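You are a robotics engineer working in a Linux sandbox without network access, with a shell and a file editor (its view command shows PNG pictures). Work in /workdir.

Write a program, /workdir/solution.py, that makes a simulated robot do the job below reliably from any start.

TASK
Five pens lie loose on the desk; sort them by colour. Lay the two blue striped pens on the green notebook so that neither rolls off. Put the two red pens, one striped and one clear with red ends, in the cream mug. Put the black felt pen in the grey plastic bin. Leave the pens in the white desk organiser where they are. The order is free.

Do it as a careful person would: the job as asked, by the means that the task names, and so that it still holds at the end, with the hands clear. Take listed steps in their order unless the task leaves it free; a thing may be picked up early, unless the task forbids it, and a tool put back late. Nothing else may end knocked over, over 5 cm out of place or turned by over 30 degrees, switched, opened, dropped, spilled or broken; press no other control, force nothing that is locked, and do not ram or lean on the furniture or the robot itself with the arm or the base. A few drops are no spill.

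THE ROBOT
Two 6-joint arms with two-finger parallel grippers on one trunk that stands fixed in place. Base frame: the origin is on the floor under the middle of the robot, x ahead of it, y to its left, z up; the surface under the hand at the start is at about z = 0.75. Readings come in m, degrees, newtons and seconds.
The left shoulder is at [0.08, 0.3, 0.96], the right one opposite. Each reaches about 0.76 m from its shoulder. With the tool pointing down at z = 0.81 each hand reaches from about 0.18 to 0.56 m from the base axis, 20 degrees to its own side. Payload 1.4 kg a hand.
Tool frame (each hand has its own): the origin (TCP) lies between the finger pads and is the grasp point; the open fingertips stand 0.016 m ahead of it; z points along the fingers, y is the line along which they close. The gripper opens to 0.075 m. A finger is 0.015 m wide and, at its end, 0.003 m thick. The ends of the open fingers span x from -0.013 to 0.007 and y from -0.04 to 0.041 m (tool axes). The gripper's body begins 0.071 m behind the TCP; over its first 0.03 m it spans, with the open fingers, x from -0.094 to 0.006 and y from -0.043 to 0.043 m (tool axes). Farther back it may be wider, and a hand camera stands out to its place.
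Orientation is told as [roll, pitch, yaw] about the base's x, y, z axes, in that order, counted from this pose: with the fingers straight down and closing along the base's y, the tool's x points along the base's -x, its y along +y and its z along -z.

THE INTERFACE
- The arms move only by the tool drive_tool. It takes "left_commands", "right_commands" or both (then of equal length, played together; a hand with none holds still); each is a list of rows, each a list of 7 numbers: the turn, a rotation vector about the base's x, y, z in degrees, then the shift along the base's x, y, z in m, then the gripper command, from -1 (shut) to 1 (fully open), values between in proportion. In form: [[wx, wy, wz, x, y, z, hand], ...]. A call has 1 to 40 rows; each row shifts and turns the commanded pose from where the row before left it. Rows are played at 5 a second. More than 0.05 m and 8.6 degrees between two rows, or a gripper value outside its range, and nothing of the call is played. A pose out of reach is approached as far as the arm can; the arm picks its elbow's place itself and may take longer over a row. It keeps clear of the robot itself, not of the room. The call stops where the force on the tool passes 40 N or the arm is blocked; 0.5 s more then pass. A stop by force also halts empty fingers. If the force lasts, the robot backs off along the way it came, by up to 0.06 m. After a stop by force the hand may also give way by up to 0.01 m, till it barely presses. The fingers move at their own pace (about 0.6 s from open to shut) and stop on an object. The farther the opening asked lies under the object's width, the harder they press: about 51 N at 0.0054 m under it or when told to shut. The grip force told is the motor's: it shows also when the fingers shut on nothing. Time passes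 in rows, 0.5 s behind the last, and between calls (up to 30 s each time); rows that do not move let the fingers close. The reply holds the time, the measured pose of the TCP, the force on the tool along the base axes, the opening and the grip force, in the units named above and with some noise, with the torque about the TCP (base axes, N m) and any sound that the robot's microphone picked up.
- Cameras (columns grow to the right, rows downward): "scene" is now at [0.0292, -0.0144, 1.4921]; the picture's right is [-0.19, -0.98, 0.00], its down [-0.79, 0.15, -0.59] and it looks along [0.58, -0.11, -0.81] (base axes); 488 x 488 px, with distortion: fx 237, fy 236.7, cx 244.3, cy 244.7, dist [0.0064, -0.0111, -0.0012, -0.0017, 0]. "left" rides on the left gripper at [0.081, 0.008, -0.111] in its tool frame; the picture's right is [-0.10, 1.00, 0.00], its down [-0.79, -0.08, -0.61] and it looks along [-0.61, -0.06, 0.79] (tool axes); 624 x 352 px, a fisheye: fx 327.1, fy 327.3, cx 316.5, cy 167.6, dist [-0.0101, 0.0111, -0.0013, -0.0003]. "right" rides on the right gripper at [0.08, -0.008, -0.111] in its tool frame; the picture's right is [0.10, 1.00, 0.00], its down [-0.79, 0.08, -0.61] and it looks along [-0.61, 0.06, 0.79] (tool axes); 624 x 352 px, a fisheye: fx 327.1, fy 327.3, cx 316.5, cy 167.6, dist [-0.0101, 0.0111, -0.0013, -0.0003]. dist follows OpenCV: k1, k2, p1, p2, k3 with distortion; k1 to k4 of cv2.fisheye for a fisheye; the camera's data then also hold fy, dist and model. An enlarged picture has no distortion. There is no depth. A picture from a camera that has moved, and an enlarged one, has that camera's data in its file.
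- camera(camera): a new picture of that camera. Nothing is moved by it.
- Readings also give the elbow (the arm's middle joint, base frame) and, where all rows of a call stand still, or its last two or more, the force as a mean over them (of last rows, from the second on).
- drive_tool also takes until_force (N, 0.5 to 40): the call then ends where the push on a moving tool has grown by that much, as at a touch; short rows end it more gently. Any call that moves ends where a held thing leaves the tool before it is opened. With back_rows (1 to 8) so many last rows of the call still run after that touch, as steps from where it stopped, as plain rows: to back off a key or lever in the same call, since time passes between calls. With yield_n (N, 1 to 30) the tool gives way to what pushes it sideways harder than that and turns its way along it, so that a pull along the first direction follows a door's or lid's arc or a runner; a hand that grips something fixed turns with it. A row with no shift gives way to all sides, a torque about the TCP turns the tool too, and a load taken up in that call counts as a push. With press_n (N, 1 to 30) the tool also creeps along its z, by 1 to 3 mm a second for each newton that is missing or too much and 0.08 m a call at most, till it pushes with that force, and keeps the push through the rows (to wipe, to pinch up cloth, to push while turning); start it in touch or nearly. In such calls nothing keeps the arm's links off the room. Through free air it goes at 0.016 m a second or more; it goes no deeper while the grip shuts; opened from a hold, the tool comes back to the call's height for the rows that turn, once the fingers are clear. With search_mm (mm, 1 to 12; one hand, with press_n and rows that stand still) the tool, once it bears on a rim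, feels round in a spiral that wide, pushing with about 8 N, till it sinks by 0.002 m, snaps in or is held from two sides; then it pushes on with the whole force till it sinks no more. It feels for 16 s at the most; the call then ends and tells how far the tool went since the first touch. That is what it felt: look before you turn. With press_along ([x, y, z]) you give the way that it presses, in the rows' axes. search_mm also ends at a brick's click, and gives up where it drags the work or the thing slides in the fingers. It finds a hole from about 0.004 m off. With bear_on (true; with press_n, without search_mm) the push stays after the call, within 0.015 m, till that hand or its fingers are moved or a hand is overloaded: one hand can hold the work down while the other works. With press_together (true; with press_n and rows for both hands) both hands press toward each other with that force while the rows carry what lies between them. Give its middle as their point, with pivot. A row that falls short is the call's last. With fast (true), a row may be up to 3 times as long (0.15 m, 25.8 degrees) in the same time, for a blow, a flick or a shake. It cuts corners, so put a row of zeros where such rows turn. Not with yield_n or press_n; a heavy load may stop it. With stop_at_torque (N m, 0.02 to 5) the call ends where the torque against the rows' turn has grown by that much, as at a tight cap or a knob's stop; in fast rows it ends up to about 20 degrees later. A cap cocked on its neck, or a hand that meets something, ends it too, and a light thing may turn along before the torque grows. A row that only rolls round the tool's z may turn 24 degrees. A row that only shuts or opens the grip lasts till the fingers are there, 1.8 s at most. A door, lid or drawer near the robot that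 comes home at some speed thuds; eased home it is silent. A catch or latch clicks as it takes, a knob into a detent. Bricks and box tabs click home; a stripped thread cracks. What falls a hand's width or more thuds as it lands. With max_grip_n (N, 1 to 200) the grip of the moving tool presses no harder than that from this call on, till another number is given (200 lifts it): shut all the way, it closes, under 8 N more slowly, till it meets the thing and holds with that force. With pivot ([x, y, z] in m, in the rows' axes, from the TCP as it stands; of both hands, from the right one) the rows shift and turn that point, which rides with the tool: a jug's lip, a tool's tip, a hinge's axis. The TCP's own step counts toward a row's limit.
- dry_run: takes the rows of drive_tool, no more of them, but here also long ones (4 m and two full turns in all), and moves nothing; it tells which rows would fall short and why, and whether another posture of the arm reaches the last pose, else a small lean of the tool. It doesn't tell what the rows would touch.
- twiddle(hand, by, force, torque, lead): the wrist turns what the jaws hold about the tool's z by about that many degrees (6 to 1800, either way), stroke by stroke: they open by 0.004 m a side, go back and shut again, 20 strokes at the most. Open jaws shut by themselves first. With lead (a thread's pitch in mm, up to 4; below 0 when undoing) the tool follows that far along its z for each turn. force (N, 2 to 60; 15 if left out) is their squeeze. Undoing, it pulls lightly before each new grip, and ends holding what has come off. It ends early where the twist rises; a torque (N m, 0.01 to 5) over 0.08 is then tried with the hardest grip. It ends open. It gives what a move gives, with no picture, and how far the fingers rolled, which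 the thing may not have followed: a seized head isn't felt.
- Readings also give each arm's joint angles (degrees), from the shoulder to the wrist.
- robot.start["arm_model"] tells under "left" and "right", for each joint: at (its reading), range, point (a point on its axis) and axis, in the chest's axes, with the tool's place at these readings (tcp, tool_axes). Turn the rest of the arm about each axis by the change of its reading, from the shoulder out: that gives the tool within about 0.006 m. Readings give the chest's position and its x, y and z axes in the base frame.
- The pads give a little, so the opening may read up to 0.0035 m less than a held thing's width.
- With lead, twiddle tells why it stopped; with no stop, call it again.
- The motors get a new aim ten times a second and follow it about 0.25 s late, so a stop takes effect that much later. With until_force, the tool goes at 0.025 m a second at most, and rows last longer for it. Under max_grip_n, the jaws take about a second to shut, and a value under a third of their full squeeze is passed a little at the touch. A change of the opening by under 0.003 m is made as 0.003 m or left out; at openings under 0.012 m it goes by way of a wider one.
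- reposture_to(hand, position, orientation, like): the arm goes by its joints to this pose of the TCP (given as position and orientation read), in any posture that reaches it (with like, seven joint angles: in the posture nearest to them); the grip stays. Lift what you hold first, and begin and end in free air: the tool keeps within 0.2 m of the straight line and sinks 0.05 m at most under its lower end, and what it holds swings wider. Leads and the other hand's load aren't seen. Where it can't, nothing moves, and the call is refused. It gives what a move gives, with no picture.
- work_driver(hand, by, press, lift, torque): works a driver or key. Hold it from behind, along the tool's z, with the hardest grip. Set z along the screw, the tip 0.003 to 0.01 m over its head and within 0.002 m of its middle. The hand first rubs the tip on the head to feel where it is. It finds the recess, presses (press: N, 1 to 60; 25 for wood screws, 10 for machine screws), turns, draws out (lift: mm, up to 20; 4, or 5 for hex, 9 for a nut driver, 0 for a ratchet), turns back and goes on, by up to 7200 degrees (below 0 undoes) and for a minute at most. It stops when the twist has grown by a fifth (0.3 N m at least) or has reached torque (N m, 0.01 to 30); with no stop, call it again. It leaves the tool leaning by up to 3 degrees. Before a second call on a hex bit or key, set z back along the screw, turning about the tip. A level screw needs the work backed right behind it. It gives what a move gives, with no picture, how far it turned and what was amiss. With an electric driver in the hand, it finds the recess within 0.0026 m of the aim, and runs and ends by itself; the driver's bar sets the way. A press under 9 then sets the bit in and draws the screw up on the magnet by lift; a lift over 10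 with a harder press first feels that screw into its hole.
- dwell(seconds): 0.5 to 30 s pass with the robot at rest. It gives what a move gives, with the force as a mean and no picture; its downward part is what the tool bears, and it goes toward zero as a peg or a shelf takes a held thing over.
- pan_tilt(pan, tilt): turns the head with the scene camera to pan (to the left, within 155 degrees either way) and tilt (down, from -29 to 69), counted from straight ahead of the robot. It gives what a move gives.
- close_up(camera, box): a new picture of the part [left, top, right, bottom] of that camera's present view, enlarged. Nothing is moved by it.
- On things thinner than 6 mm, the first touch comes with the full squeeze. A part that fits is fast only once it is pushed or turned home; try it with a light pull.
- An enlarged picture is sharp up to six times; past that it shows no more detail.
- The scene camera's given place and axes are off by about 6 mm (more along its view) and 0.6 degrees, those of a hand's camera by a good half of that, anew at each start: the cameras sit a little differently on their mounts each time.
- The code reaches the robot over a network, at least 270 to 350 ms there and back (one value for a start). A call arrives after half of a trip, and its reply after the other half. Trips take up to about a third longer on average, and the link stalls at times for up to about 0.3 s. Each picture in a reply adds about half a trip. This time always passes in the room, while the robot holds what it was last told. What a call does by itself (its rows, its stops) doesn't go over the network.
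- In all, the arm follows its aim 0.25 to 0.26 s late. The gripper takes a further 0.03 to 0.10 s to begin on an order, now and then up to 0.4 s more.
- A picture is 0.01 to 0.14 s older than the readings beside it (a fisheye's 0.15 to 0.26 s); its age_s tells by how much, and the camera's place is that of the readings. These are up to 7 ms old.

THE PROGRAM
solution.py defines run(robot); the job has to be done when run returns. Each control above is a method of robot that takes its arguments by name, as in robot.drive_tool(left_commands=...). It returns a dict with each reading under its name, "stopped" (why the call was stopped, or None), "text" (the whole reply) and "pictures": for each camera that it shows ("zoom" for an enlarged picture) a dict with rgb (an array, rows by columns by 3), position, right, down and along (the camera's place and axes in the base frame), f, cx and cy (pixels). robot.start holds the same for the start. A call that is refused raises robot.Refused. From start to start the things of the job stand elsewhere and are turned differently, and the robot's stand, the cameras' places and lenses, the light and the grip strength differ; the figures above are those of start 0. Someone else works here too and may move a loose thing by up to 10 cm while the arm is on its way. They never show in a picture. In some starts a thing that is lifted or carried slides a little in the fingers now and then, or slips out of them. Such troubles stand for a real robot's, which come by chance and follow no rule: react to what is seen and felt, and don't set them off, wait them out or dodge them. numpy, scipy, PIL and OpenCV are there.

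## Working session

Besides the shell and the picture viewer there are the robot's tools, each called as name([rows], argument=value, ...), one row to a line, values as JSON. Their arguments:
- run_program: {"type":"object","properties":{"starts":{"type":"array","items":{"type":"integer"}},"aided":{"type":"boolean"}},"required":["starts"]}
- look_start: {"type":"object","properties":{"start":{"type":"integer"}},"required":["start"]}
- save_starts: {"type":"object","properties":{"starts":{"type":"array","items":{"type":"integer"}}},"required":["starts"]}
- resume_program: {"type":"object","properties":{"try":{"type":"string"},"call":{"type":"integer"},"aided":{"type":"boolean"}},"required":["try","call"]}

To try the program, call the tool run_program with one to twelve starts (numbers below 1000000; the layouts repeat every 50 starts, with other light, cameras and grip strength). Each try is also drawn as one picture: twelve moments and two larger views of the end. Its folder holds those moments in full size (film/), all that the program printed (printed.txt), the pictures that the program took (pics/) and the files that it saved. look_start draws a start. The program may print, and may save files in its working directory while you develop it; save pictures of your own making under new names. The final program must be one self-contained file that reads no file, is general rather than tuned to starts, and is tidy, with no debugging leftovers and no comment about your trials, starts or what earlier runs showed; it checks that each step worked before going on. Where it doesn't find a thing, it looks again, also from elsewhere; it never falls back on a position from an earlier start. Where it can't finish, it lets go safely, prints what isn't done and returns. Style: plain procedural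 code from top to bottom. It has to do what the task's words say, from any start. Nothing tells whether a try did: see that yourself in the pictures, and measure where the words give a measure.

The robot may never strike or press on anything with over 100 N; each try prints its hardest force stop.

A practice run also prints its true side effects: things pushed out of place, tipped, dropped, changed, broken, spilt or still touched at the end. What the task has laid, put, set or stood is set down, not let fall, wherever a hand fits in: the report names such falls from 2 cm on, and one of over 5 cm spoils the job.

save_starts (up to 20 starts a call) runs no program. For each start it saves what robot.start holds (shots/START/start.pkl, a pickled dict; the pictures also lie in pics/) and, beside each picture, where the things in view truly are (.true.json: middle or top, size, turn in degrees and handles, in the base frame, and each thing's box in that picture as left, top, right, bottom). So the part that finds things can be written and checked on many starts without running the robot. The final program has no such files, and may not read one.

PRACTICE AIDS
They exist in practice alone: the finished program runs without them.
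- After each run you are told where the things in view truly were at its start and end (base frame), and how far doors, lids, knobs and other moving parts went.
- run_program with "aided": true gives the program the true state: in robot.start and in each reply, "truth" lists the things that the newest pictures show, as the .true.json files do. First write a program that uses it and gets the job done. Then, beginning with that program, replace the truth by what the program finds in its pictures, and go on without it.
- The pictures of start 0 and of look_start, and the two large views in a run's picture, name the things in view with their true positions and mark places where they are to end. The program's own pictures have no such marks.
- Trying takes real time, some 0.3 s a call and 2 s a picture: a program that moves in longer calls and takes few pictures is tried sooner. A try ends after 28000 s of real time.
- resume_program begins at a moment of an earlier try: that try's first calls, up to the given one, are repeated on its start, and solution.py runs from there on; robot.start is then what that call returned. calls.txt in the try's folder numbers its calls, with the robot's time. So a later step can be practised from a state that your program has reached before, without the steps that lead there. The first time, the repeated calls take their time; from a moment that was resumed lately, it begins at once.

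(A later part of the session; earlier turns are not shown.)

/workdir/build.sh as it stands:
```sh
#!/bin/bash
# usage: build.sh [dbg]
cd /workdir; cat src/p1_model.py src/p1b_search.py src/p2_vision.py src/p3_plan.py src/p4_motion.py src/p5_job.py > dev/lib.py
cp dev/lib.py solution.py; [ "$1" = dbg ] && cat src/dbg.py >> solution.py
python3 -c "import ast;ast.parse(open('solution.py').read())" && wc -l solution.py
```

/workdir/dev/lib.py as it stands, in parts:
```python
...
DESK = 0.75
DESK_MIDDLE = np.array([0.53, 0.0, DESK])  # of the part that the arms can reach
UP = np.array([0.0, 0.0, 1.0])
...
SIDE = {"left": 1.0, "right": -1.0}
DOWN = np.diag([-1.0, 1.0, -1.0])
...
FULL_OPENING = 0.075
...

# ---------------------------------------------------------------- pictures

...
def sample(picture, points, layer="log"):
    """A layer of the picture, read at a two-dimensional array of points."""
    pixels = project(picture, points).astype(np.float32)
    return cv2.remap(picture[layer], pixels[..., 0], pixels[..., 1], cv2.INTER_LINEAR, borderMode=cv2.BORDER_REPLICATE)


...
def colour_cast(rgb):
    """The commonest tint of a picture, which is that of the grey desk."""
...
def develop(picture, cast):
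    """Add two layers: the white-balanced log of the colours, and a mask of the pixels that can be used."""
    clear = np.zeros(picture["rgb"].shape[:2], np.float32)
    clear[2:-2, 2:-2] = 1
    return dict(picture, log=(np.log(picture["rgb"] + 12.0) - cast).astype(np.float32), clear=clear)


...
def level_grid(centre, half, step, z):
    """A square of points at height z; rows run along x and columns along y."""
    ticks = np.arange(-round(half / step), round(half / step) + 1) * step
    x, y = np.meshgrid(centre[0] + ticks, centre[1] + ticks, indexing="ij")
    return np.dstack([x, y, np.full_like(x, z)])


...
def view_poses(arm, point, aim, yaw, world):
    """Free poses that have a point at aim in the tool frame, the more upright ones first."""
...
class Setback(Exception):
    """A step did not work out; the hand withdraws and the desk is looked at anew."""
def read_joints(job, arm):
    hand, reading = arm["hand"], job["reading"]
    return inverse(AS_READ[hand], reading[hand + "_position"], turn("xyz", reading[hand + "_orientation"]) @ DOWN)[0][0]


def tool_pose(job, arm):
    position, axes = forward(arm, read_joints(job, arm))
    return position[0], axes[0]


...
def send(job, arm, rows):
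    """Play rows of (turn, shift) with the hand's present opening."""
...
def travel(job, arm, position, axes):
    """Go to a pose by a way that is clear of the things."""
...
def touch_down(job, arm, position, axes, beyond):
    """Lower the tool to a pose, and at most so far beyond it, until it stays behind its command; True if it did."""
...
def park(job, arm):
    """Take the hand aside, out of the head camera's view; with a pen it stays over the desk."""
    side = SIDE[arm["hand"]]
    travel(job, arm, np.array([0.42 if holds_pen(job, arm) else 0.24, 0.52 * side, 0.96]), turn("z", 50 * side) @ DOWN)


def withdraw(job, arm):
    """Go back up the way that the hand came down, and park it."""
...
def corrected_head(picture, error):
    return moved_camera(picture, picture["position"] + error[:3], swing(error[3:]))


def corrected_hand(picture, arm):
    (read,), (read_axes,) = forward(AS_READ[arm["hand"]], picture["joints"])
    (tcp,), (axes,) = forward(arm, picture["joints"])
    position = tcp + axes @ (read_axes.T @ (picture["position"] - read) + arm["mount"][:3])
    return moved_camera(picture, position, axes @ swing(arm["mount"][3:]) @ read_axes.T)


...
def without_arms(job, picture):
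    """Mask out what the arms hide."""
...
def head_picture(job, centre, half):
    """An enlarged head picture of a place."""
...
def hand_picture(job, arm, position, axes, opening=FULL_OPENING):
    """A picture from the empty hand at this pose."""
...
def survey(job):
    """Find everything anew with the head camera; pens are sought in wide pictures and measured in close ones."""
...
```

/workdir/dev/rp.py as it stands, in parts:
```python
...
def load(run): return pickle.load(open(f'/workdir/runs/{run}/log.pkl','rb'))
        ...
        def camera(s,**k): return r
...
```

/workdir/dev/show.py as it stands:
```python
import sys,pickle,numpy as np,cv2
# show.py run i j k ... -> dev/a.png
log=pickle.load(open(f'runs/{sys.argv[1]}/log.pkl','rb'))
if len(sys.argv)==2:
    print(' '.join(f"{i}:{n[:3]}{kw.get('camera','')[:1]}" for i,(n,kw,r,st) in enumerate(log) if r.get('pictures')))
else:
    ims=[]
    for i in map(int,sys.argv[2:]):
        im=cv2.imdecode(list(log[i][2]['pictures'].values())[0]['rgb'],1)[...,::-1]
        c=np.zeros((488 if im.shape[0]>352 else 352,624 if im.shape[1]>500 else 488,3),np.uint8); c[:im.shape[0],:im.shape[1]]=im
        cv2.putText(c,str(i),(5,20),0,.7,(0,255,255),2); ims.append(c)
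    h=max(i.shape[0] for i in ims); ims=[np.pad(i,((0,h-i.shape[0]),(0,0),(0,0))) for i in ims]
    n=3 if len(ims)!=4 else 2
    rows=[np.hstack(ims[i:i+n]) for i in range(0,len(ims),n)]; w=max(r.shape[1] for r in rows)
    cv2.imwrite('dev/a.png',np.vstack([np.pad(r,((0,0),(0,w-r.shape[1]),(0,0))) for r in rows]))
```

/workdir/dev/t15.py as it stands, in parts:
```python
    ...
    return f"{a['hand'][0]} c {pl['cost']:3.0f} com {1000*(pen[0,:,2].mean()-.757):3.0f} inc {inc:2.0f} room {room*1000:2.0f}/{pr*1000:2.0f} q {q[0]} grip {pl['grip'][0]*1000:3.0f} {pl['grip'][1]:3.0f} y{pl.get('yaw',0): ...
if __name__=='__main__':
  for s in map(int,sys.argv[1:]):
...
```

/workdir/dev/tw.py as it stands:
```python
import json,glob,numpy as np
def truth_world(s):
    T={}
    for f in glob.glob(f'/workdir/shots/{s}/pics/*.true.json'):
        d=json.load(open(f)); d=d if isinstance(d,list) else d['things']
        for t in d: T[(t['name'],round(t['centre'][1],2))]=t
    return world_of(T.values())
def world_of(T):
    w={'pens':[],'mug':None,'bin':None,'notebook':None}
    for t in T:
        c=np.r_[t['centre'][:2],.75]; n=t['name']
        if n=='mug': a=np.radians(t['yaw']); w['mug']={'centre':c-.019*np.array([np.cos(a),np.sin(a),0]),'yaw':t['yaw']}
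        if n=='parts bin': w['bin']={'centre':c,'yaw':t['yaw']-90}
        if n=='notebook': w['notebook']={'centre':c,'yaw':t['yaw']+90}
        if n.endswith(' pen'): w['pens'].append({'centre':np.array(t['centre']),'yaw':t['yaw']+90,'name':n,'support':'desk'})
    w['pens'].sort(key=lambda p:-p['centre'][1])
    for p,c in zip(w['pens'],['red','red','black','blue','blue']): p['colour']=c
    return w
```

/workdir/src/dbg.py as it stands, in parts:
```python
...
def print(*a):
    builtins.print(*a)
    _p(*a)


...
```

```bash
cd /workdir && cat > dev/mv.py <<'E'
import pickle,numpy as np,sys
for run in sys.argv[1:]:
    log=pickle.load(open(f'/workdir/runs/{run}/log.pkl','rb')); last=None; print(run)
    for i,(n,kw,r,st) in enumerate(log):
        if n!='drive_tool': continue
        h='left' if 'left_commands' in kw else 'right'
        pens={(tuple(t['centre']),t['yaw']) for t in r.get('truth',[]) if t['name'].endswith(' pen') and t['centre'][2]<.77}
        if last is not None and not .003<r[h+'_grip_width']<.011:
            far=lambda A,B:[a for a in A if all(np.linalg.norm(np.subtract(a[0],b[0]))>.003 for b in B)]
            if far(pens,last) and far(last,pens): print(' ',i,h,lp.get(h),'->',r[h+'_position'],r[h+'_grip_width'],far(last,pens),'=>',far(pens,last))
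        last=pens; lp={k:r[k+'_position'] for k in('left','right')}
E
python3 dev/mv.py 011_start57 011_start62 011_start63 | cut -c1-260; grep survey runs/011_start62/dbg.txt | sed -E 's/ not \[.*bin [^y]*y[-0-9]+ [0-9.]+//' | sed -n 2,8p; python3 dev/show.py 011_start57 | tr ' ' '\n' | awk -F: '$1>66 && $1<152 || $1>325&&$1<398' | tr '\n' ' '
```

```text
011_start57
  71 right [0.4116, -0.0805, 0.8181] -> [0.4156, -0.0812, 0.7894] 0.0338 [((0.417, -0.03, 0.754), -90.0)] => [((0.452, -0.068, 0.754), -90.0)]
  78 right [0.4152, -0.0823, 0.7747] -> [0.4154, -0.0817, 0.7764] 0.0 [((0.452, -0.068, 0.754), -90.0), ((0.417, -0.09, 0.754), -90.0)] => [((0.452, -0.074, 0.754), 90.0), ((0.417, -0.087, 0.754), -90.0)]
  79 right [0.4154, -0.0817, 0.7764] -> [0.414, -0.0829, 0.7749] 0.013 [((0.417, -0.087, 0.754), -90.0)] => [((0.417, -0.083, 0.754), -90.0)]
  324 right [0.4407, -0.0643, 0.7709] -> [0.4405, -0.0642, 0.7708] 0.0143 [((0.452, -0.074, 0.754), 90.0), ((0.417, -0.084, 0.754), -90.0)] => [((0.451, -0.067, 0.754), 90.0), ((0.417, -0.075, 0.754), -89.0)]
011_start62
  99 right [0.4401, -0.3012, 0.7784] -> [0.433, -0.3003, 0.806] 0.0199 [((0.444, -0.303, 0.767), -175.0)] => [((0.437, -0.303, 0.767), -176.0)]
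011_start63
  195 left [0.2351, 0.5256, 0.9521] -> [0.2779, 0.0827, 0.8182] 0.0751 [((0.317, 0.09, 0.754), -90.0)] => [((0.367, 0.117, 0.754), -90.0)]
[65] survey t=104  blu/d(418,-90,0,0.5) blu/d(417,-30,0,0.4) bla/d(417,30,0,0.9) red/d(417,90,0,0.6) red/d(416,150,0,0.5)
[109] survey t=176  red/d(417,90,0,0.6) bla/d(417,30,0,0.9) red/d(417,150,0,0.5) blu/n(440,-303,-85,0.5)
[157] survey t=256  red/d(417,90,0,0.6) bla/d(417,30,0,0.9) red/d(417,150,0,0.5) blu/n(440,-303,-85,0.5)
[204] survey t=342  red/d(417,90,0,0.6) bla/d(417,30,0,0.9) blu/n(440,-303,-85,0.5)
[252] survey t=423  red/d(417,90,0,0.6) bla/d(417,30,0,0.9) blu/n(440,-303,-85,0.5)
[286] survey t=486  blu/d(417,-30,0,0.4) red/d(501,114,4,0.6) bla/d(417,30,0,0.9) blu/n(440,-303,-85,0.5)
[329] survey t=558  red/d(501,114,4,0.6) bla/d(417,30,0,0.9) blu/n(440,-303,-85,0.5) blu/n(484,-293,-85,0.4)
69:camr 86:clos 87:clos 88:clos 89:clos 90:clos 91:clos 92:clos 93:clos 94:clos 95:clos 96:clos 97:clos 98:clos 99:clos 100:clos 101:clos 102:clos 103:clos 106:caml 109:caml 112:caml 115:caml 118:caml 121:caml 125:camr 128:camr 131:camr 134:camr 137:camr 140:camr 144:camr 147:camr 150:camr 332:clos 333:clos 334:clos 335:clos 336:clos 337:clos 338:clos 339:clos 340:clos 341:clos 342:clos 343:clos 344:clos 345:clos 346:clos 347:clos 348:clos 349:clos 350:clos 353:caml 356:caml 359:caml 362:caml 365:caml 368:caml 372:camr 375:camr 378:camr 381:camr 384:camr 387:camr 391:camr 394:camr 397:camr 
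```

```bash
cd /workdir && python3 dev/show.py 011_start57 91 144 391 && cp dev/a.png dev/b.png; python3 dev/show.py 011_start62 | tr ' ' '\n' | awk -F: '$1>100 && $1<140' | tr '\n' ' '; python3 dev/show.py 011_start62 107 108 109; python3 -c "
import cv2,numpy as np
a,b=cv2.imread('dev/b.png'),cv2.imread('dev/a.png'); w=max(a.shape[1],b.shape[1])
cv2.imwrite('dev/a.png',np.vstack([np.pad(x,((0,0),(0,w-x.shape[1]),(0,0))) for x in (a,b)]))"
```

```text
101:clos 102:clos 103:clos 104:clos 105:clos 106:clos 107:clos 108:clos 109:clos 110:clos 111:clos 112:clos 113:clos 114:clos 115:clos 116:clos 117:clos 118:clos 119:clos 122:caml 125:caml 128:caml 131:caml 134:caml 137:caml 
```

View /workdir/dev/a.png

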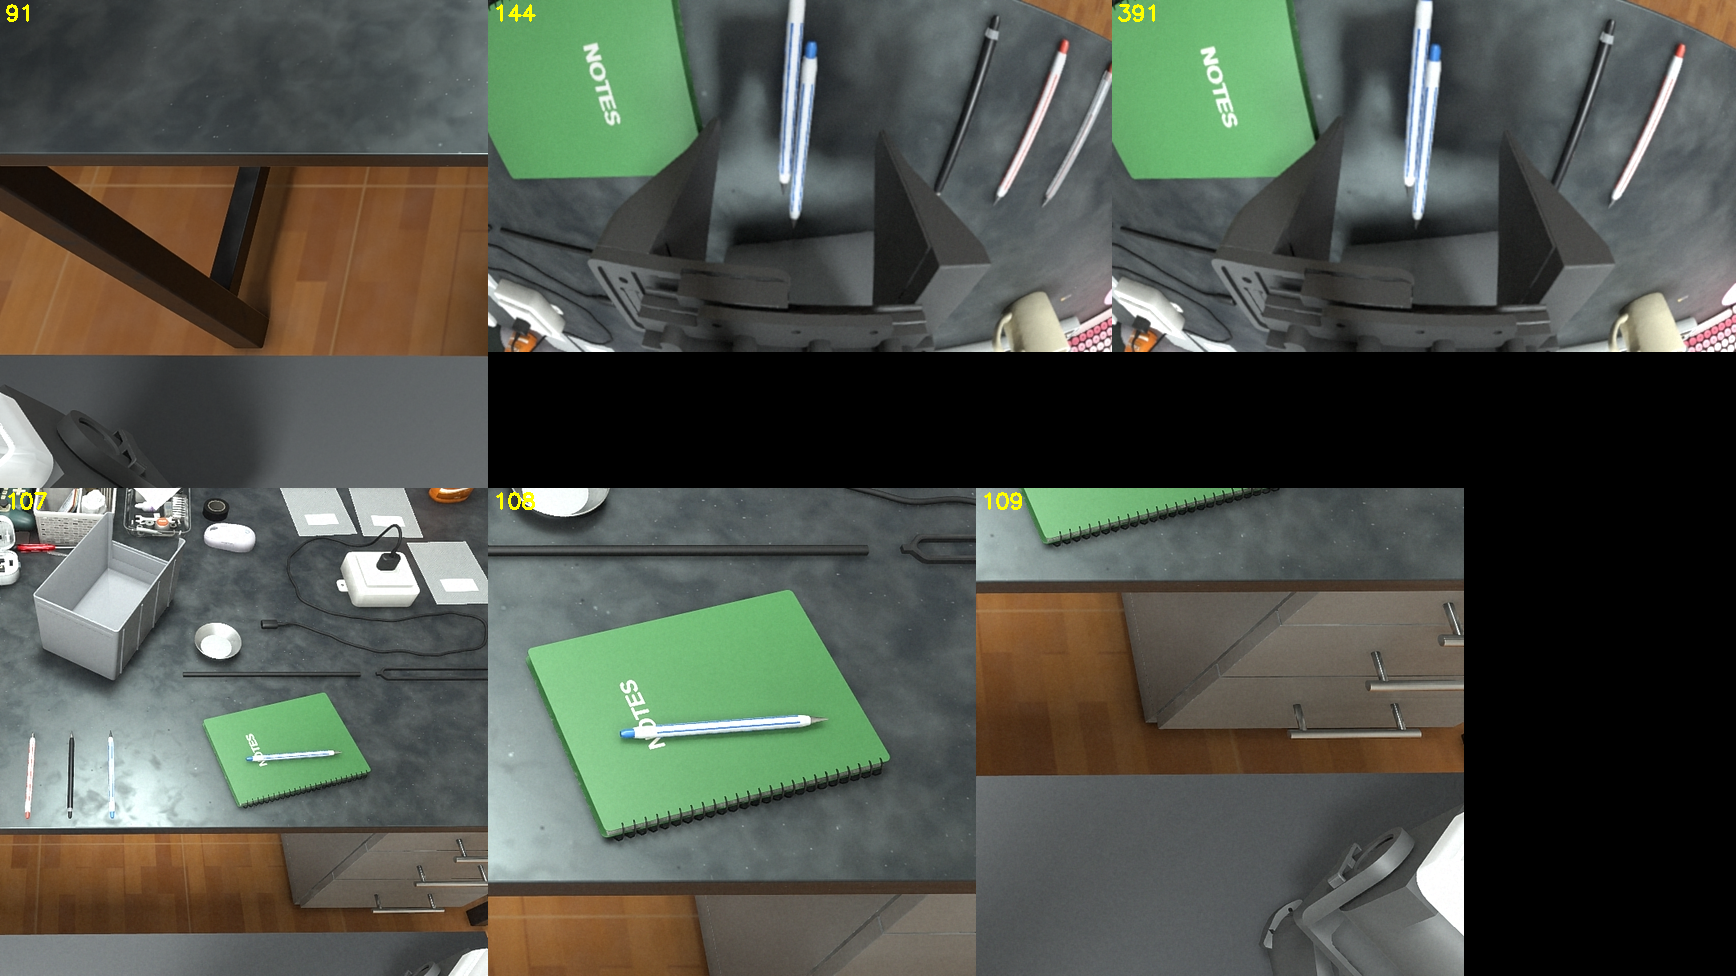

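save_starts(starts=[100,101,102,103,104,105,106,107,108,109,110,111,112,113,114,115,116,117,118,119])

```text
shots/100: start.pkl, pics/000_scene.true.json, pics/000_right.true.json, pics/000_left.true.json
shots/101: start.pkl, pics/000_scene.true.json, pics/000_right.true.json, pics/000_left.true.json
shots/102: start.pkl, pics/000_scene.true.json, pics/000_right.true.json, pics/000_left.true.json
shots/103: start.pkl, pics/000_scene.true.json, pics/000_right.true.json, pics/000_left.true.json
shots/104: start.pkl, pics/000_scene.true.json, pics/000_right.true.json, pics/000_left.true.json
shots/105: start.pkl, pics/000_scene.true.json, pics/000_right.true.json, pics/000_left.true.json
shots/106: start.pkl, pics/000_scene.true.json, pics/000_right.true.json, pics/000_left.true.json
shots/107: start.pkl, pics/000_scene.true.json, pics/000_right.true.json, pics/000_left.true.json
shots/108: start.pkl, pics/000_scene.true.json, pics/000_right.true.json, pics/000_left.true.json
shots/109: start.pkl, pics/000_scene.true.json, pics/000_right.true.json, pics/000_left.true.json
shots/110: start.pkl, pics/000_scene.true.json, pics/000_right.true.json, pics/000_left.true.json
shots/111: start.pkl, pics/000_scene.true.json, pics/000_right.true.json, pics/000_left.true.json
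shots/112: start.pkl, pics/000_scene.true.json, pics/000_right.true.json, pics/000_left.true.json
shots/113: start.pkl, pics/000_scene.true.json, pics/000_right.true.json, pics/000_left.true.json
shots/114: start.pkl, pics/000_scene.true.json, pics/000_right.true.json, pics/000_left.true.json
shots/115: start.pkl, pics/000_scene.true.json, pics/000_right.true.json, pics/000_left.true.json
shots/116: start.pkl, pics/000_scene.true.json, pics/000_right.true.json, pics/000_left.true.json
shots/117: start.pkl, pics/000_scene.true.json, pics/000_right.true.json, pics/000_left.true.json
shots/118: start.pkl, pics/000_scene.true.json, pics/000_right.true.json, pics/000_left.true.json
shots/119: start.pkl, pics/000_scene.true.json, pics/000_right.true.json, pics/000_left.true.json
```

save_starts(starts=[150,151,152,153,154,155,156,157,158,159,160,161,162,163,164,165,166,167,168,169])

```text
shots/150: start.pkl, pics/000_scene.true.json, pics/000_right.true.json, pics/000_left.true.json
shots/151: start.pkl, pics/000_scene.true.json, pics/000_right.true.json, pics/000_left.true.json
shots/152: start.pkl, pics/000_scene.true.json, pics/000_right.true.json, pics/000_left.true.json
shots/153: start.pkl, pics/000_scene.true.json, pics/000_right.true.json, pics/000_left.true.json
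shots/154: start.pkl, pics/000_scene.true.json, pics/000_right.true.json, pics/000_left.true.json
shots/155: start.pkl, pics/000_scene.true.json, pics/000_right.true.json, pics/000_left.true.json
shots/156: start.pkl, pics/000_scene.true.json, pics/000_right.true.json, pics/000_left.true.json
shots/157: start.pkl, pics/000_scene.true.json, pics/000_right.true.json, pics/000_left.true.json
shots/158: start.pkl, pics/000_scene.true.json, pics/000_right.true.json, pics/000_left.true.json
shots/159: start.pkl, pics/000_scene.true.json, pics/000_right.true.json, pics/000_left.true.json
shots/160: start.pkl, pics/000_scene.true.json, pics/000_right.true.json, pics/000_left.true.json
shots/161: start.pkl, pics/000_scene.true.json, pics/000_right.true.json, pics/000_left.true.json
shots/162: start.pkl, pics/000_scene.true.json, pics/000_right.true.json, pics/000_left.true.json
shots/163: start.pkl, pics/000_scene.true.json, pics/000_right.true.json, pics/000_left.true.json
shots/164: start.pkl, pics/000_scene.true.json, pics/000_right.true.json, pics/000_left.true.json
shots/165: start.pkl, pics/000_scene.true.json, pics/000_right.true.json, pics/000_left.true.json
shots/166: start.pkl, pics/000_scene.true.json, pics/000_right.true.json, pics/000_left.true.json
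shots/167: start.pkl, pics/000_scene.true.json, pics/000_right.true.json, pics/000_left.true.json
shots/168: start.pkl, pics/000_scene.true.json, pics/000_right.true.json, pics/000_left.true.json
shots/169: start.pkl, pics/000_scene.true.json, pics/000_right.true.json, pics/000_left.true.json
```

```bash
cd /workdir && ls shots | tr '\n' ' '; ls runs; cat > dev/t25.py <<'E'
import sys,pickle,os; sys.path.insert(0,'dev')
from lib import *
from tw import truth_world
ims=[]
for s in sorted(map(int,os.listdir('shots'))):
    pic=pickle.load(open(f'shots/{s}/start.pkl','rb'))['pictures']['scene']; w=truth_world(s%50)
    g=level_grid(w['pens'][2]['centre'],.2,.002,.754)[40:160]
    top=sample(pic,g,'rgb')[::-1,::-1,::-1].copy(); cv2.putText(top,str(s),(2,12),0,.45,(0,255,255),1); ims.append((np.percentile(top[20:100,30:170].mean(2),80),top))
ims=[t for _,t in sorted(ims,key=lambda x:-x[0])]; ims=ims[:24]+ims[-6:]
cv2.imwrite('dev/a.png',np.vstack([np.hstack(ims[i:i+6]) for i in range(0,30,6)]))
E
python3 dev/t25.py
```

```text
0 1 10 100 101 102 103 104 105 106 107 108 109 11 110 111 112 113 114 115 116 117 118 119 12 13 14 15 150 151 152 153 154 155 156 157 158 159 16 160 161 162 163 164 165 166 167 168 169 17 18 19 2 3 4 5 6 7 8 9 002_start0
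003_start1
003_start12
003_start17
003_start2
004_start12
005_start12
006_start12
006_start3
007_start12
008_start3
009_start12
009_start3
009_start7
010_start1
011_start57
011_start62
011_start63
```

View /workdir/dev/a.png

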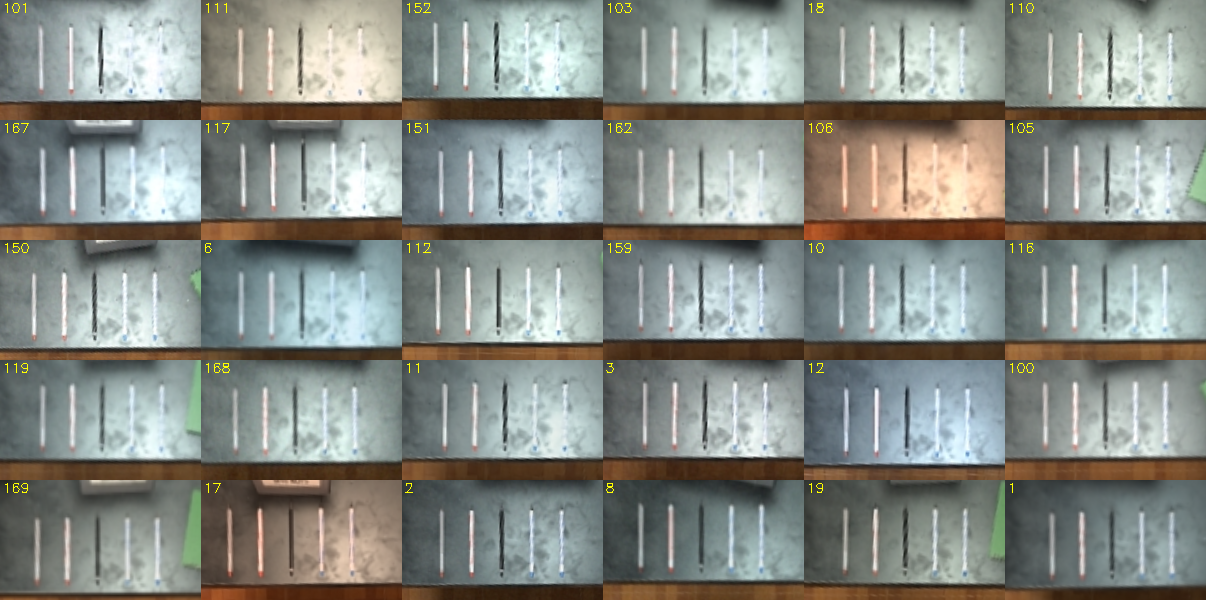

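```bash
cd /workdir && cat > src/collect.py <<'E'


def _pens(r):
    return sorted([t for t in r["truth"] if t["name"].endswith(" pen") and t["centre"][0] < .7], key=lambda t: -t["centre"][1])


def prepare(job):
    for arm in job["arms"]:
        arm.update({"aim": read_joints(job, arm), "home": tool_pose(job, arm)[0], "opening": FULL_OPENING, "way down": []})
    for arm in job["arms"]:
        withdraw(job, arm)
    job["robot"].pan_tilt(pan=0, tilt=58)
    r = job["robot"].camera(camera="scene")
    job["eye"] = r["pictures"]["scene"]
    job["cast"] = colour_cast(head_picture(job, DESK_MIDDLE, 0.38)["rgb"])
    survey(job)
    left, right = job["arms"]

    def shots(which):
        pens = _pens(job["robot"].camera(camera="scene"))
        for side in SIDE.values():
            head_picture(job, DESK_MIDDLE + [-0.04, 0.24 * side, 0], 0.38)
        for i in (1, 3):
            head_picture(job, np.array(pens[i]["centre"]), 0.17)
        for arm, i in which:
            for aim in ([-0.037, 0, 0.062], [-0.06, 0, 0.115], [-0.06, 0, 0.2]):
                for pose in view_poses(arm, np.array(pens[i]["centre"]), aim, 0, job["world"])[:1]:
                    hand_picture(job, arm, *pose)
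            park(job, arm)

    def push(arm, x, y0, y1):
        arm["opening"] = 0
        p = np.array([x, y0, DESK + 0.03])
        travel(job, arm, p + 0.05 * UP, DOWN)
        touch_down(job, arm, p, DOWN, 0.04)
        send(job, arm, [[0, 0, 0, 0, 0, 0.001]] + [[0, 0, 0, 0, (y1 - y0) / 20, 0]] * 20 + [[0, 0, 0, 0, 0, 0.02]] * 3)
        arm["aim"] = read_joints(job, arm)
        park(job, arm)

    x = _pens(r)[0]["centre"][0]
    shots([(left, 0), (right, 3)])
    push(left, x, 0.175, 0.095)
    push(right, x, -0.115, -0.035)
    shots([(left, 0), (right, 3)])
    push(right, x + 0.015, -0.07, 0.025)
    shots([(right, 2)])
    raise Setback("collected")
E
cat dev/lib.py src/collect.py src/dbg.py > solution.py
```

```text
(no output)
```

run_program(starts=[101,111,167,106], aided=true)

```text
start 101: the program ran to its end; ended at 244 s after 152 calls; force stops 0; side effects: none; picture: runs/014_start101/film.png
truly, at the start (base frame, m): clear gel pen middle [0.317, 0.15, 0.754], turned -90.0 degrees; mug middle [0.542, 0.259, 0.797], turned -52.0 degrees; striped ballpoint pen middle [0.317, 0.09, 0.754], turned -90.0 degrees; felt pen middle [0.317, 0.03, 0.754], turned -90.0 degrees; parts bin middle [0.54, 0.038, 0.812], turned 175.0 degrees; striped ballpoint pen middle [0.317, -0.03, 0.754], turned -90.0 degrees; notebook middle [0.331, -0.323, 0.756], turned -165.0 degrees; striped ballpoint pen middle [0.317, -0.09, 0.754], turned -90.0 degrees; new sealing strip middle [0.5, -0.3, 0.754], turned -90.0 degrees; new sealing strip length middle [0.5, -0.258, 0.753], turned to 0.0 degrees (shut 0.0, open 50.0); new sealing strip length middle [0.5, -0.342, 0.753], turned to 0.0 degrees (shut 0.0, open 50.0); new sealing strip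 length middle [0.5, -0.216, 0.753], turned to -0.0 degrees (shut 0.0, open 50.0); new sealing strip length middle [0.5, -0.384, 0.753], turned to -0.0 degrees (shut 0.0, open 50.0); new sealing strip length middle [0.5, -0.174, 0.753], turned to -0.0 degrees (shut 0.0, open 50.0); new sealing strip length middle [0.5, -0.426, 0.753], turned to -0.0 degrees (shut 0.0, open 50.0); steel screw dish middle [0.562, -0.215, 0.76], turned -90.0 degrees
truly, at the end (base frame, m): clear gel pen middle [0.314, 0.102, 0.754], turned -95.0 degrees; mug middle [0.542, 0.259, 0.797], turned -52.0 degrees; striped ballpoint pen middle [0.317, 0.088, 0.754], turned -90.0 degrees; felt pen middle [0.316, 0.043, 0.754], turned -83.0 degrees; parts bin middle [0.54, 0.038, 0.812], turned 175.0 degrees; striped ballpoint pen middle [0.31, 0.025, 0.754], turned 105.0 degrees; notebook middle [0.331, -0.323, 0.756], turned -165.0 degrees; striped ballpoint pen middle [0.313, 0.016, 0.754], turned -75.0 degrees; new sealing strip length middle [0.5, -0.426, 0.753], turned to -0.0 degrees (shut 0.0, open 50.0); new foam gasket middle [0.502, -0.63, 0.753], turned -90.0 degrees; new sealing strip length middle [0.5, -0.384, 0.753], turned to -0.0 degrees (shut 0.0, open 50.0); new sealing strip length middle [0.5, -0.342, 0.753], turned to 0.0 degrees (shut 0.0, open 50.0); new sealing strip middle [0.5, -0.3, 0.754], turned -90.0 degrees; round mouse mat middle [0.567, 0.618, 0.751], turned -90.0 degrees; pink mouse middle [0.579, 0.655, 0.769], turned -8.0 degrees; pink mouse left button middle [0.57, 0.689, 0.774], slid to -0.0 (shut 0.0, open 0.001)
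truly, parts that move: new sealing strip length turns from 0 (shut) to 50 (open) degrees: 0 at the start, 0 to 0 on the way, 0 at the end; new sealing strip length turns from 0 (shut) to 50 (open) degrees: 0 at the start, 0 to 0 on the way, 0 at the end; new sealing strip length turns from 0 (shut) to 50 (open) degrees: -0 at the start, -0 to -0 on the way, -0 at the end; new sealing strip length turns from 0 (shut) to 50 (open) degrees: -0 at the start, -0 to -0 on the way, -0 at the end; new sealing strip length turns from 0 (shut) to 50 (open) degrees: -0 at the start, -0 to -0 on the way, -0 at the end; new sealing strip length turns from 0 (shut) to 50 (open) degrees: -0 at the start, -0 to -0 on the way, -0 at the end; pink mouse rear side button slides from 0 (shut) to 1 (open) mm: -0 at the start, -0 to -0 on the way, -0 at the end; pink mouse front side button slides from 0 (shut) to 1 (open) mm: -0 at the start, -0 to -0 on the way, -0 at the end
Stopped: collected
Not done: a blue pen still lies on the desk; a red pen still lies on the desk; a red pen still lies on the desk; a black pen still lies on the desk; a blue pen was not found

start 111: the program ran to its end; ended at 255 s after 152 calls; force stops 0; side effects: none; picture: runs/014_start111/film.png
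truly, at the start (base frame, m): clear gel pen middle [0.367, 0.15, 0.754], turned -90.0 degrees; mug middle [0.56, 0.22, 0.797], turned -142.0 degrees; striped ballpoint pen middle [0.367, 0.09, 0.754], turned -90.0 degrees; felt pen middle [0.367, 0.03, 0.754], turned -90.0 degrees; parts bin middle [0.651, -0.02, 0.812], turned -70.0 degrees; striped ballpoint pen middle [0.367, -0.03, 0.754], turned -90.0 degrees; notebook middle [0.35, -0.366, 0.756], turned 0.0 degrees; striped ballpoint pen middle [0.367, -0.09, 0.754], turned -90.0 degrees; new sealing strip middle [0.55, -0.3, 0.754], turned -90.0 degrees; new sealing strip length middle [0.55, -0.342, 0.753], turned to 0.0 degrees (shut 0.0, open 50.0); new sealing strip length middle [0.55, -0.258, 0.753], turned to 0.0 degrees (shut 0.0, open 50.0); new sealing strip length middle [0.55, -0.384, 0.753], turned to -0.0 degrees (shut 0.0, open 50.0); new sealing strip length middle [0.55, -0.216, 0.753], turned to -0.0 degrees (shut 0.0, open 50.0); new sealing strip length middle [0.55, -0.426, 0.753], turned to -0.0 degrees (shut 0.0, open 50.0); new sealing strip length middle [0.55, -0.174, 0.753], turned to -0.0 degrees (shut 0.0, open 50.0); steel screw dish middle [0.612, -0.215, 0.76], turned -90.0 degrees
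truly, at the end (base frame, m): clear gel pen middle [0.366, 0.107, 0.754], turned -97.0 degrees; mug middle [0.56, 0.22, 0.797], turned -142.0 degrees; striped ballpoint pen middle [0.367, 0.09, 0.754], turned -90.0 degrees; felt pen middle [0.366, 0.046, 0.754], turned 94.0 degrees; parts bin middle [0.651, -0.02, 0.812], turned -70.0 degrees; striped ballpoint pen middle [0.36, 0.021, 0.754], turned 108.0 degrees; notebook middle [0.35, -0.366, 0.756], turned 0.0 degrees; striped ballpoint pen middle [0.362, 0.012, 0.754], turned -72.0 degrees; new sealing strip length middle [0.55, -0.426, 0.753], turned to -0.0 degrees (shut 0.0, open 50.0); new foam gasket middle [0.552, -0.63, 0.753], turned -90.0 degrees; new sealing strip length middle [0.55, -0.384, 0.753], turned to -0.0 degrees (shut 0.0, open 50.0); new sealing strip length middle [0.55, -0.342, 0.753], turned to 0.0 degrees (shut 0.0, open 50.0); new sealing strip middle [0.55, -0.3, 0.754], turned -90.0 degrees; round mouse mat middle [0.617, 0.618, 0.751], turned -90.0 degrees
truly, parts that move: new sealing strip length turns from 0 (shut) to 50 (open) degrees: 0 at the start, 0 to 0 on the way, 0 at the end; new sealing strip length turns from 0 (shut) to 50 (open) degrees: 0 at the start, 0 to 0 on the way, 0 at the end; new sealing strip length turns from 0 (shut) to 50 (open) degrees: -0 at the start, -0 to -0 on the way, -0 at the end; new sealing strip length turns from 0 (shut) to 50 (open) degrees: -0 at the start, -0 to -0 on the way, -0 at the end; new sealing strip length turns from 0 (shut) to 50 (open) degrees: -0 at the start, -0 to -0 on the way, -0 at the end; new sealing strip length turns from 0 (shut) to 50 (open) degrees: -0 at the start, -0 to -0 on the way, -0 at the end; pink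 mouse front side button slides from 0 (shut) to 1 (open) mm: -0 at the start, -0 to -0 on the way, -0 at the end
Stopped: collected
Not done: a blue pen still lies on the desk; a red pen still lies on the desk; a red pen still lies on the desk; a black pen still lies on the desk; a blue pen was not found

start 167: the program ran to its end; ended at 248 s after 143 calls; force stops 0; side effects: parts bin was pushed out of place; picture: runs/014_start167/film.png
truly, at the start (base frame, m): clear gel pen middle [0.367, 0.2, 0.754], turned -90.0 degrees; mug middle [0.597, 0.332, 0.797], turned 132.0 degrees; striped ballpoint pen middle [0.367, 0.14, 0.754], turned -90.0 degrees; felt pen middle [0.367, 0.08, 0.754], turned -90.0 degrees; parts bin middle [0.571, 0.072, 0.812], turned -90.0 degrees; striped ballpoint pen middle [0.367, 0.02, 0.754], turned -90.0 degrees; notebook middle [0.385, -0.304, 0.756], turned 55.0 degrees; striped ballpoint pen middle [0.367, -0.04, 0.754], turned -90.0 degrees; new sealing strip length middle [0.55, -0.292, 0.753], turned to 0.0 degrees (shut 0.0, open 50.0); new sealing strip length middle [0.55, -0.334, 0.753], turned to -0.0 degrees (shut 0.0, open 50.0); new sealing strip middle [0.55, -0.25, 0.754], turned -90.0 degrees; new sealing strip length middle [0.55, -0.376, 0.753], turned to -0.0 degrees (shut 0.0, open 50.0); new sealing strip length middle [0.55, -0.208, 0.753], turned to 0.0 degrees (shut 0.0, open 50.0); new sealing strip length middle [0.55, -0.166, 0.753], turned to -0.0 degrees (shut 0.0, open 50.0); new sealing strip length middle [0.55, -0.124, 0.753], turned to -0.0 degrees (shut 0.0, open 50.0); steel screw dish middle [0.612, -0.165, 0.76], turned -90.0 degrees
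truly, at the end (base frame, m): clear gel pen middle [0.367, 0.2, 0.754], turned -90.0 degrees; mug middle [0.597, 0.332, 0.797], turned 132.0 degrees; striped ballpoint pen middle [0.367, 0.14, 0.754], turned -90.0 degrees; felt pen middle [0.367, 0.08, 0.754], turned -90.0 degrees; parts bin middle [0.598, 0.028, 0.813], turned -81.0 degrees; striped ballpoint pen middle [0.367, 0.02, 0.754], turned -90.0 degrees; notebook middle [0.385, -0.304, 0.756], turned 55.0 degrees; striped ballpoint pen middle [0.364, -0.103, 0.754], turned -96.0 degrees; new foam gasket middle [0.552, -0.58, 0.753], turned -90.0 degrees; new sealing strip length middle [0.55, -0.376, 0.753], turned to -0.0 degrees (shut 0.0, open 50.0); new sealing strip length middle [0.55, -0.334, 0.753], turned to -0.0 degrees (shut 0.0, open 50.0); new sealing strip length middle [0.55, -0.292, 0.753], turned to 0.0 degrees (shut 0.0, open 50.0)
truly, parts that move: new sealing strip length turns from 0 (shut) to 50 (open) degrees: 0 at the start, 0 to 0 on the way, 0 at the end; new sealing strip length turns from 0 (shut) to 50 (open) degrees: -0 at the start, -0 to -0 on the way, -0 at the end; new sealing strip length turns from 0 (shut) to 50 (open) degrees: -0 at the start, -0 to -0 on the way, -0 at the end; new sealing strip length turns from 0 (shut) to 50 (open) degrees: 0 at the start, 0 to 0 on the way, 0 at the end; new sealing strip length turns from 0 (shut) to 50 (open) degrees: -0 at the start, -0 to -0 on the way, -0 at the end; new sealing strip length turns from 0 (shut) to 50 (open) degrees: -0 at the start, -0 to -0 on the way, -0 at the end; pink mouse rear side button slides from 0 (shut) to 1 (open) mm: -0 at the start, -0 to -0 on the way, -0 at the end
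Stopped: collected
Not done: a blue pen still lies on the desk; a blue pen still lies on the desk; a red pen still lies on the desk; a red pen still lies on the desk; a black pen still lies on the desk

start 106: the program ran to its end; ended at 192 s after 110 calls; force stops 0; side effects: parts bin is still touched; picture: runs/014_start106/film.png
truly, at the start (base frame, m): clear gel pen middle [0.367, 0.15, 0.754], turned -90.0 degrees; mug middle [0.54, 0.328, 0.797], turned -41.0 degrees; striped ballpoint pen middle [0.367, 0.09, 0.754], turned -90.0 degrees; felt pen middle [0.367, 0.03, 0.754], turned -90.0 degrees; parts bin middle [0.563, 0.022, 0.812], turned 173.0 degrees; striped ballpoint pen middle [0.367, -0.03, 0.754], turned -90.0 degrees; notebook middle [0.38, -0.278, 0.756], turned -118.0 degrees; striped ballpoint pen middle [0.367, -0.09, 0.754], turned -90.0 degrees; new sealing strip middle [0.55, -0.3, 0.754], turned -90.0 degrees; new sealing strip length middle [0.55, -0.342, 0.753], turned to 0.0 degrees (shut 0.0, open 50.0); new sealing strip length middle [0.55, -0.258, 0.753], turned to 0.0 degrees (shut 0.0, open 50.0); new sealing strip length middle [0.55, -0.384, 0.753], turned to -0.0 degrees (shut 0.0, open 50.0); new sealing strip length middle [0.55, -0.216, 0.753], turned to -0.0 degrees (shut 0.0, open 50.0); new sealing strip length middle [0.55, -0.426, 0.753], turned to -0.0 degrees (shut 0.0, open 50.0); steel screw dish middle [0.612, -0.215, 0.76], turned -90.0 degrees; power lead connector middle [0.66, -0.32, 0.755], turned 0.0 degrees
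truly, at the end (base frame, m): clear gel pen middle [0.366, 0.104, 0.754], turned -91.0 degrees; mug middle [0.54, 0.328, 0.797], turned -41.0 degrees; striped ballpoint pen middle [0.367, 0.09, 0.754], turned -90.0 degrees; felt pen middle [0.367, 0.03, 0.754], turned -90.0 degrees; parts bin middle [0.564, 0.022, 0.813], turned 173.0 degrees; striped ballpoint pen middle [0.367, -0.028, 0.754], turned -89.0 degrees; notebook middle [0.38, -0.278, 0.756], turned -118.0 degrees; striped ballpoint pen middle [0.365, -0.043, 0.754], turned -82.0 degrees; new sealing strip length middle [0.55, -0.174, 0.753], turned to -0.0 degrees (shut 0.0, open 50.0); new sealing strip length middle [0.55, -0.216, 0.753], turned to -0.0 degrees (shut 0.0, open 50.0); new sealing strip length middle [0.55, -0.258, 0.753], turned to 0.0 degrees (shut 0.0, open 50.0); steel screw dish middle [0.612, -0.215, 0.76], turned -90.0 degrees; new sealing strip middle [0.55, -0.3, 0.754], turned -90.0 degrees; new sealing strip length middle [0.55, -0.342, 0.753], turned to 0.0 degrees (shut 0.0, open 50.0); new sealing strip length middle [0.55, -0.384, 0.753], turned to -0.0 degrees (shut 0.0, open 50.0); power lead connector middle [0.66, -0.32, 0.755], turned 0.0 degrees
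truly, parts that move: new sealing strip length turns from 0 (shut) to 50 (open) degrees: 0 at the start, 0 to 0 on the way, 0 at the end; new sealing strip length turns from 0 (shut) to 50 (open) degrees: 0 at the start, 0 to 0 on the way, 0 at the end; new sealing strip length turns from 0 (shut) to 50 (open) degrees: -0 at the start, -0 to -0 on the way, -0 at the end; new sealing strip length turns from 0 (shut) to 50 (open) degrees: -0 at the start, -0 to -0 on the way, -0 at the end; new sealing strip length turns from 0 (shut) to 50 (open) degrees: -0 at the start, -0 to -0 on the way, -0 at the end; new sealing strip length turns from 0 (shut) to 50 (open) degrees: -0 at the start, -0 to -0 on the way, -0 at the end
Stopped: something holds the right hand back
Not done: a blue pen still lies on the desk; a blue pen still lies on the desk; a red pen still lies on the desk; a red pen still lies on the desk; a black pen still lies on the desk
```

```bash
cd /workdir && bash build.sh dbg; grep -h -e '!!' -e survey runs/014_start167/dbg.txt | cut -c1-210 | head -8; grep -h survey runs/014_start1{01,11,06}/dbg.txt | cut -c1-230
cat > dev/mkset.py <<'E'
# build dev/set.pkl: pictures (PNG) with true pens; camera pose corrected by the log's state
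import sys,pickle,glob; sys.path.insert(0,'dev')
from lib import *
out=[]
for run in sys.argv[2:]:
    log=pickle.load(open(f'runs/{run}/log.pkl','rb')); rd=None; known={}; seen=set()
    final=log[-1][3]
    for i,(n,kw,r,st) in enumerate(log):
        if 'left_position' in r: rd=r
        if not r.get('pictures') or (n=='camera' and kw['camera']=='scene') or n not in('camera','close_up'): continue
        raw=dict(list(r['pictures'].values())[0]); job={'arms':st['arms'],'reading':{k:v for k,v in rd.items() if k not in('truth','pictures')}}
        pens=[t for t in r['truth'] if t['name'].endswith(' pen')]
        if n=='camera':
            arm=[a for a in final['arms'] if a['hand']==kw['camera']][0]; raw['joints']=read_joints(job,arm); pic=corrected_hand(raw,arm); kind='hand'
        else:
            pic=corrected_head(raw,final['head error']); w=kw['box'][2]-kw['box'][0]
            kind='close' if w<135 else 'wide' if 185<w<250 else None
            key=(tuple(np.round(np.array(kw['box'])/8)),tuple(sorted(tuple(np.round(t['centre'],2)) for t in pens)))
            if kind is None or key in seen: continue
            seen.add(key)
        out.append(dict(run=run,i=i,kind=kind,pic=pic,job=job,cast=final['cast'],pens=pens))
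pickle.dump(out,open(sys.argv[1],'wb'))
from collections import Counter; print(Counter(o['kind'] for o in out))
E
python3 dev/mkset.py dev/set.pkl 014_start101 014_start111 014_start167 014_start106 011_start57 011_start62 011_start63 009_start7 009_start3
cat > dev/t26.py <<'E'
import sys,pickle; sys.path.insert(0,'dev')
from lib import *
S=pickle.load(open('dev/set.pkl','rb'))
def load(o):
    pic=dict(o['pic'],rgb=cv2.imdecode(o['pic']['rgb'],1))
    return without_arms(o['job'],develop(pic,colour_cast(pic['rgb']) if o['kind']=='hand' else o['cast']))
if __name__=='__main__':
    ims=[]
    for run,kind,ks in (('014_start101','wide',(1,-1)),('014_start101','close',(3,-1)),('014_start111','close',(3,-1)),('014_start106','close',(3,-1)),('014_start167','close',(3,)),('014_start101','hand',(3,-3)),('014_start111','hand',(-2,))):
        L=[o for o in S if o['run']==run and o['kind']==kind and len(o['pens'])>=3]
        for k in ks:
            o=L[k]; p=load(o); c=np.array(sorted(o['pens'],key=lambda t:t['centre'][1])[1]['centre'])
            top=sample(p,level_grid(c,.095,.0005,.754)[:,60:-60],'rgb')[::-1,::-1,::-1].copy(); cv2.putText(top,f"{run[-3:]} {kind} {o['i']}",(2,12),0,.45,(0,255,255),1); ims.append(top)
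    cv2.imwrite('dev/a.png',np.vstack([np.hstack(ims[i:i+6]) for i in (0,6)]))
E
python3 dev/t26.py
```

```text
1373 solution.py
[17] survey t=9  not [ 9. -5.] y1 0.97 mug [-3. -1.] y0 0.79 bin [ 2. -1.] y0 0.82 blu/d(370,-45,0,0.5) blu/d(370,15,1,0.4) red/d(368,135,1,0.7) bla/d(368,75,1,0.8) red/d(367,195,1,0.6)
[48] !! parts bin moved [0.571, 0.072, 0.813] -90.0 -> [0.575, 0.07, 0.813] -90.0 [[0.3757, 0.1709, 0.7995], [0.2418, -0.5226, 0.9586]]
[51] !! force 14
[52] !! force 16
[54] !! parts bin moved [0.578, 0.069, 0.813] -90.0 -> [0.598, 0.028, 0.813] -81.0 [[0.357, 0.1032, 0.8282], [0.2415, -0.5226, 0.9586]]
[22] survey t=9  not [1. 3.] y-180 0.94 mug [ 1. -2.] y0 0.56 bin [0. 0.] y0 0.77 blu/d(319,-30,1,0.6) red/d(319,89,0,0.8) red/d(318,148,0,0.6) bla/d(319,29,0,1.0)
[20] survey t=9  not [3. 6.] y0 0.89 mug [-7. -2.] y146 0.62 bin [-4.  3.] y-0 0.84 blu/d(367,-27,0,0.5) red/d(366,92,-0,0.6) bla/d(366,32,-0,0.9) red/d(366,151,0,0.5)
[16] survey t=9  not [ 6. -3.] y-179 0.93 mug [ 3. -3.] y5 0.76 bin [6. 1.] y0 0.79 blu/d(375,-90,0,0.6) blu/d(374,-30,0,0.5) bla/d(374,29,0,0.8) red/d(374,89,0,0.6) red/d(373,149,1,0.5)
Counter({'close': 436, 'hand': 293, 'wide': 93})
```

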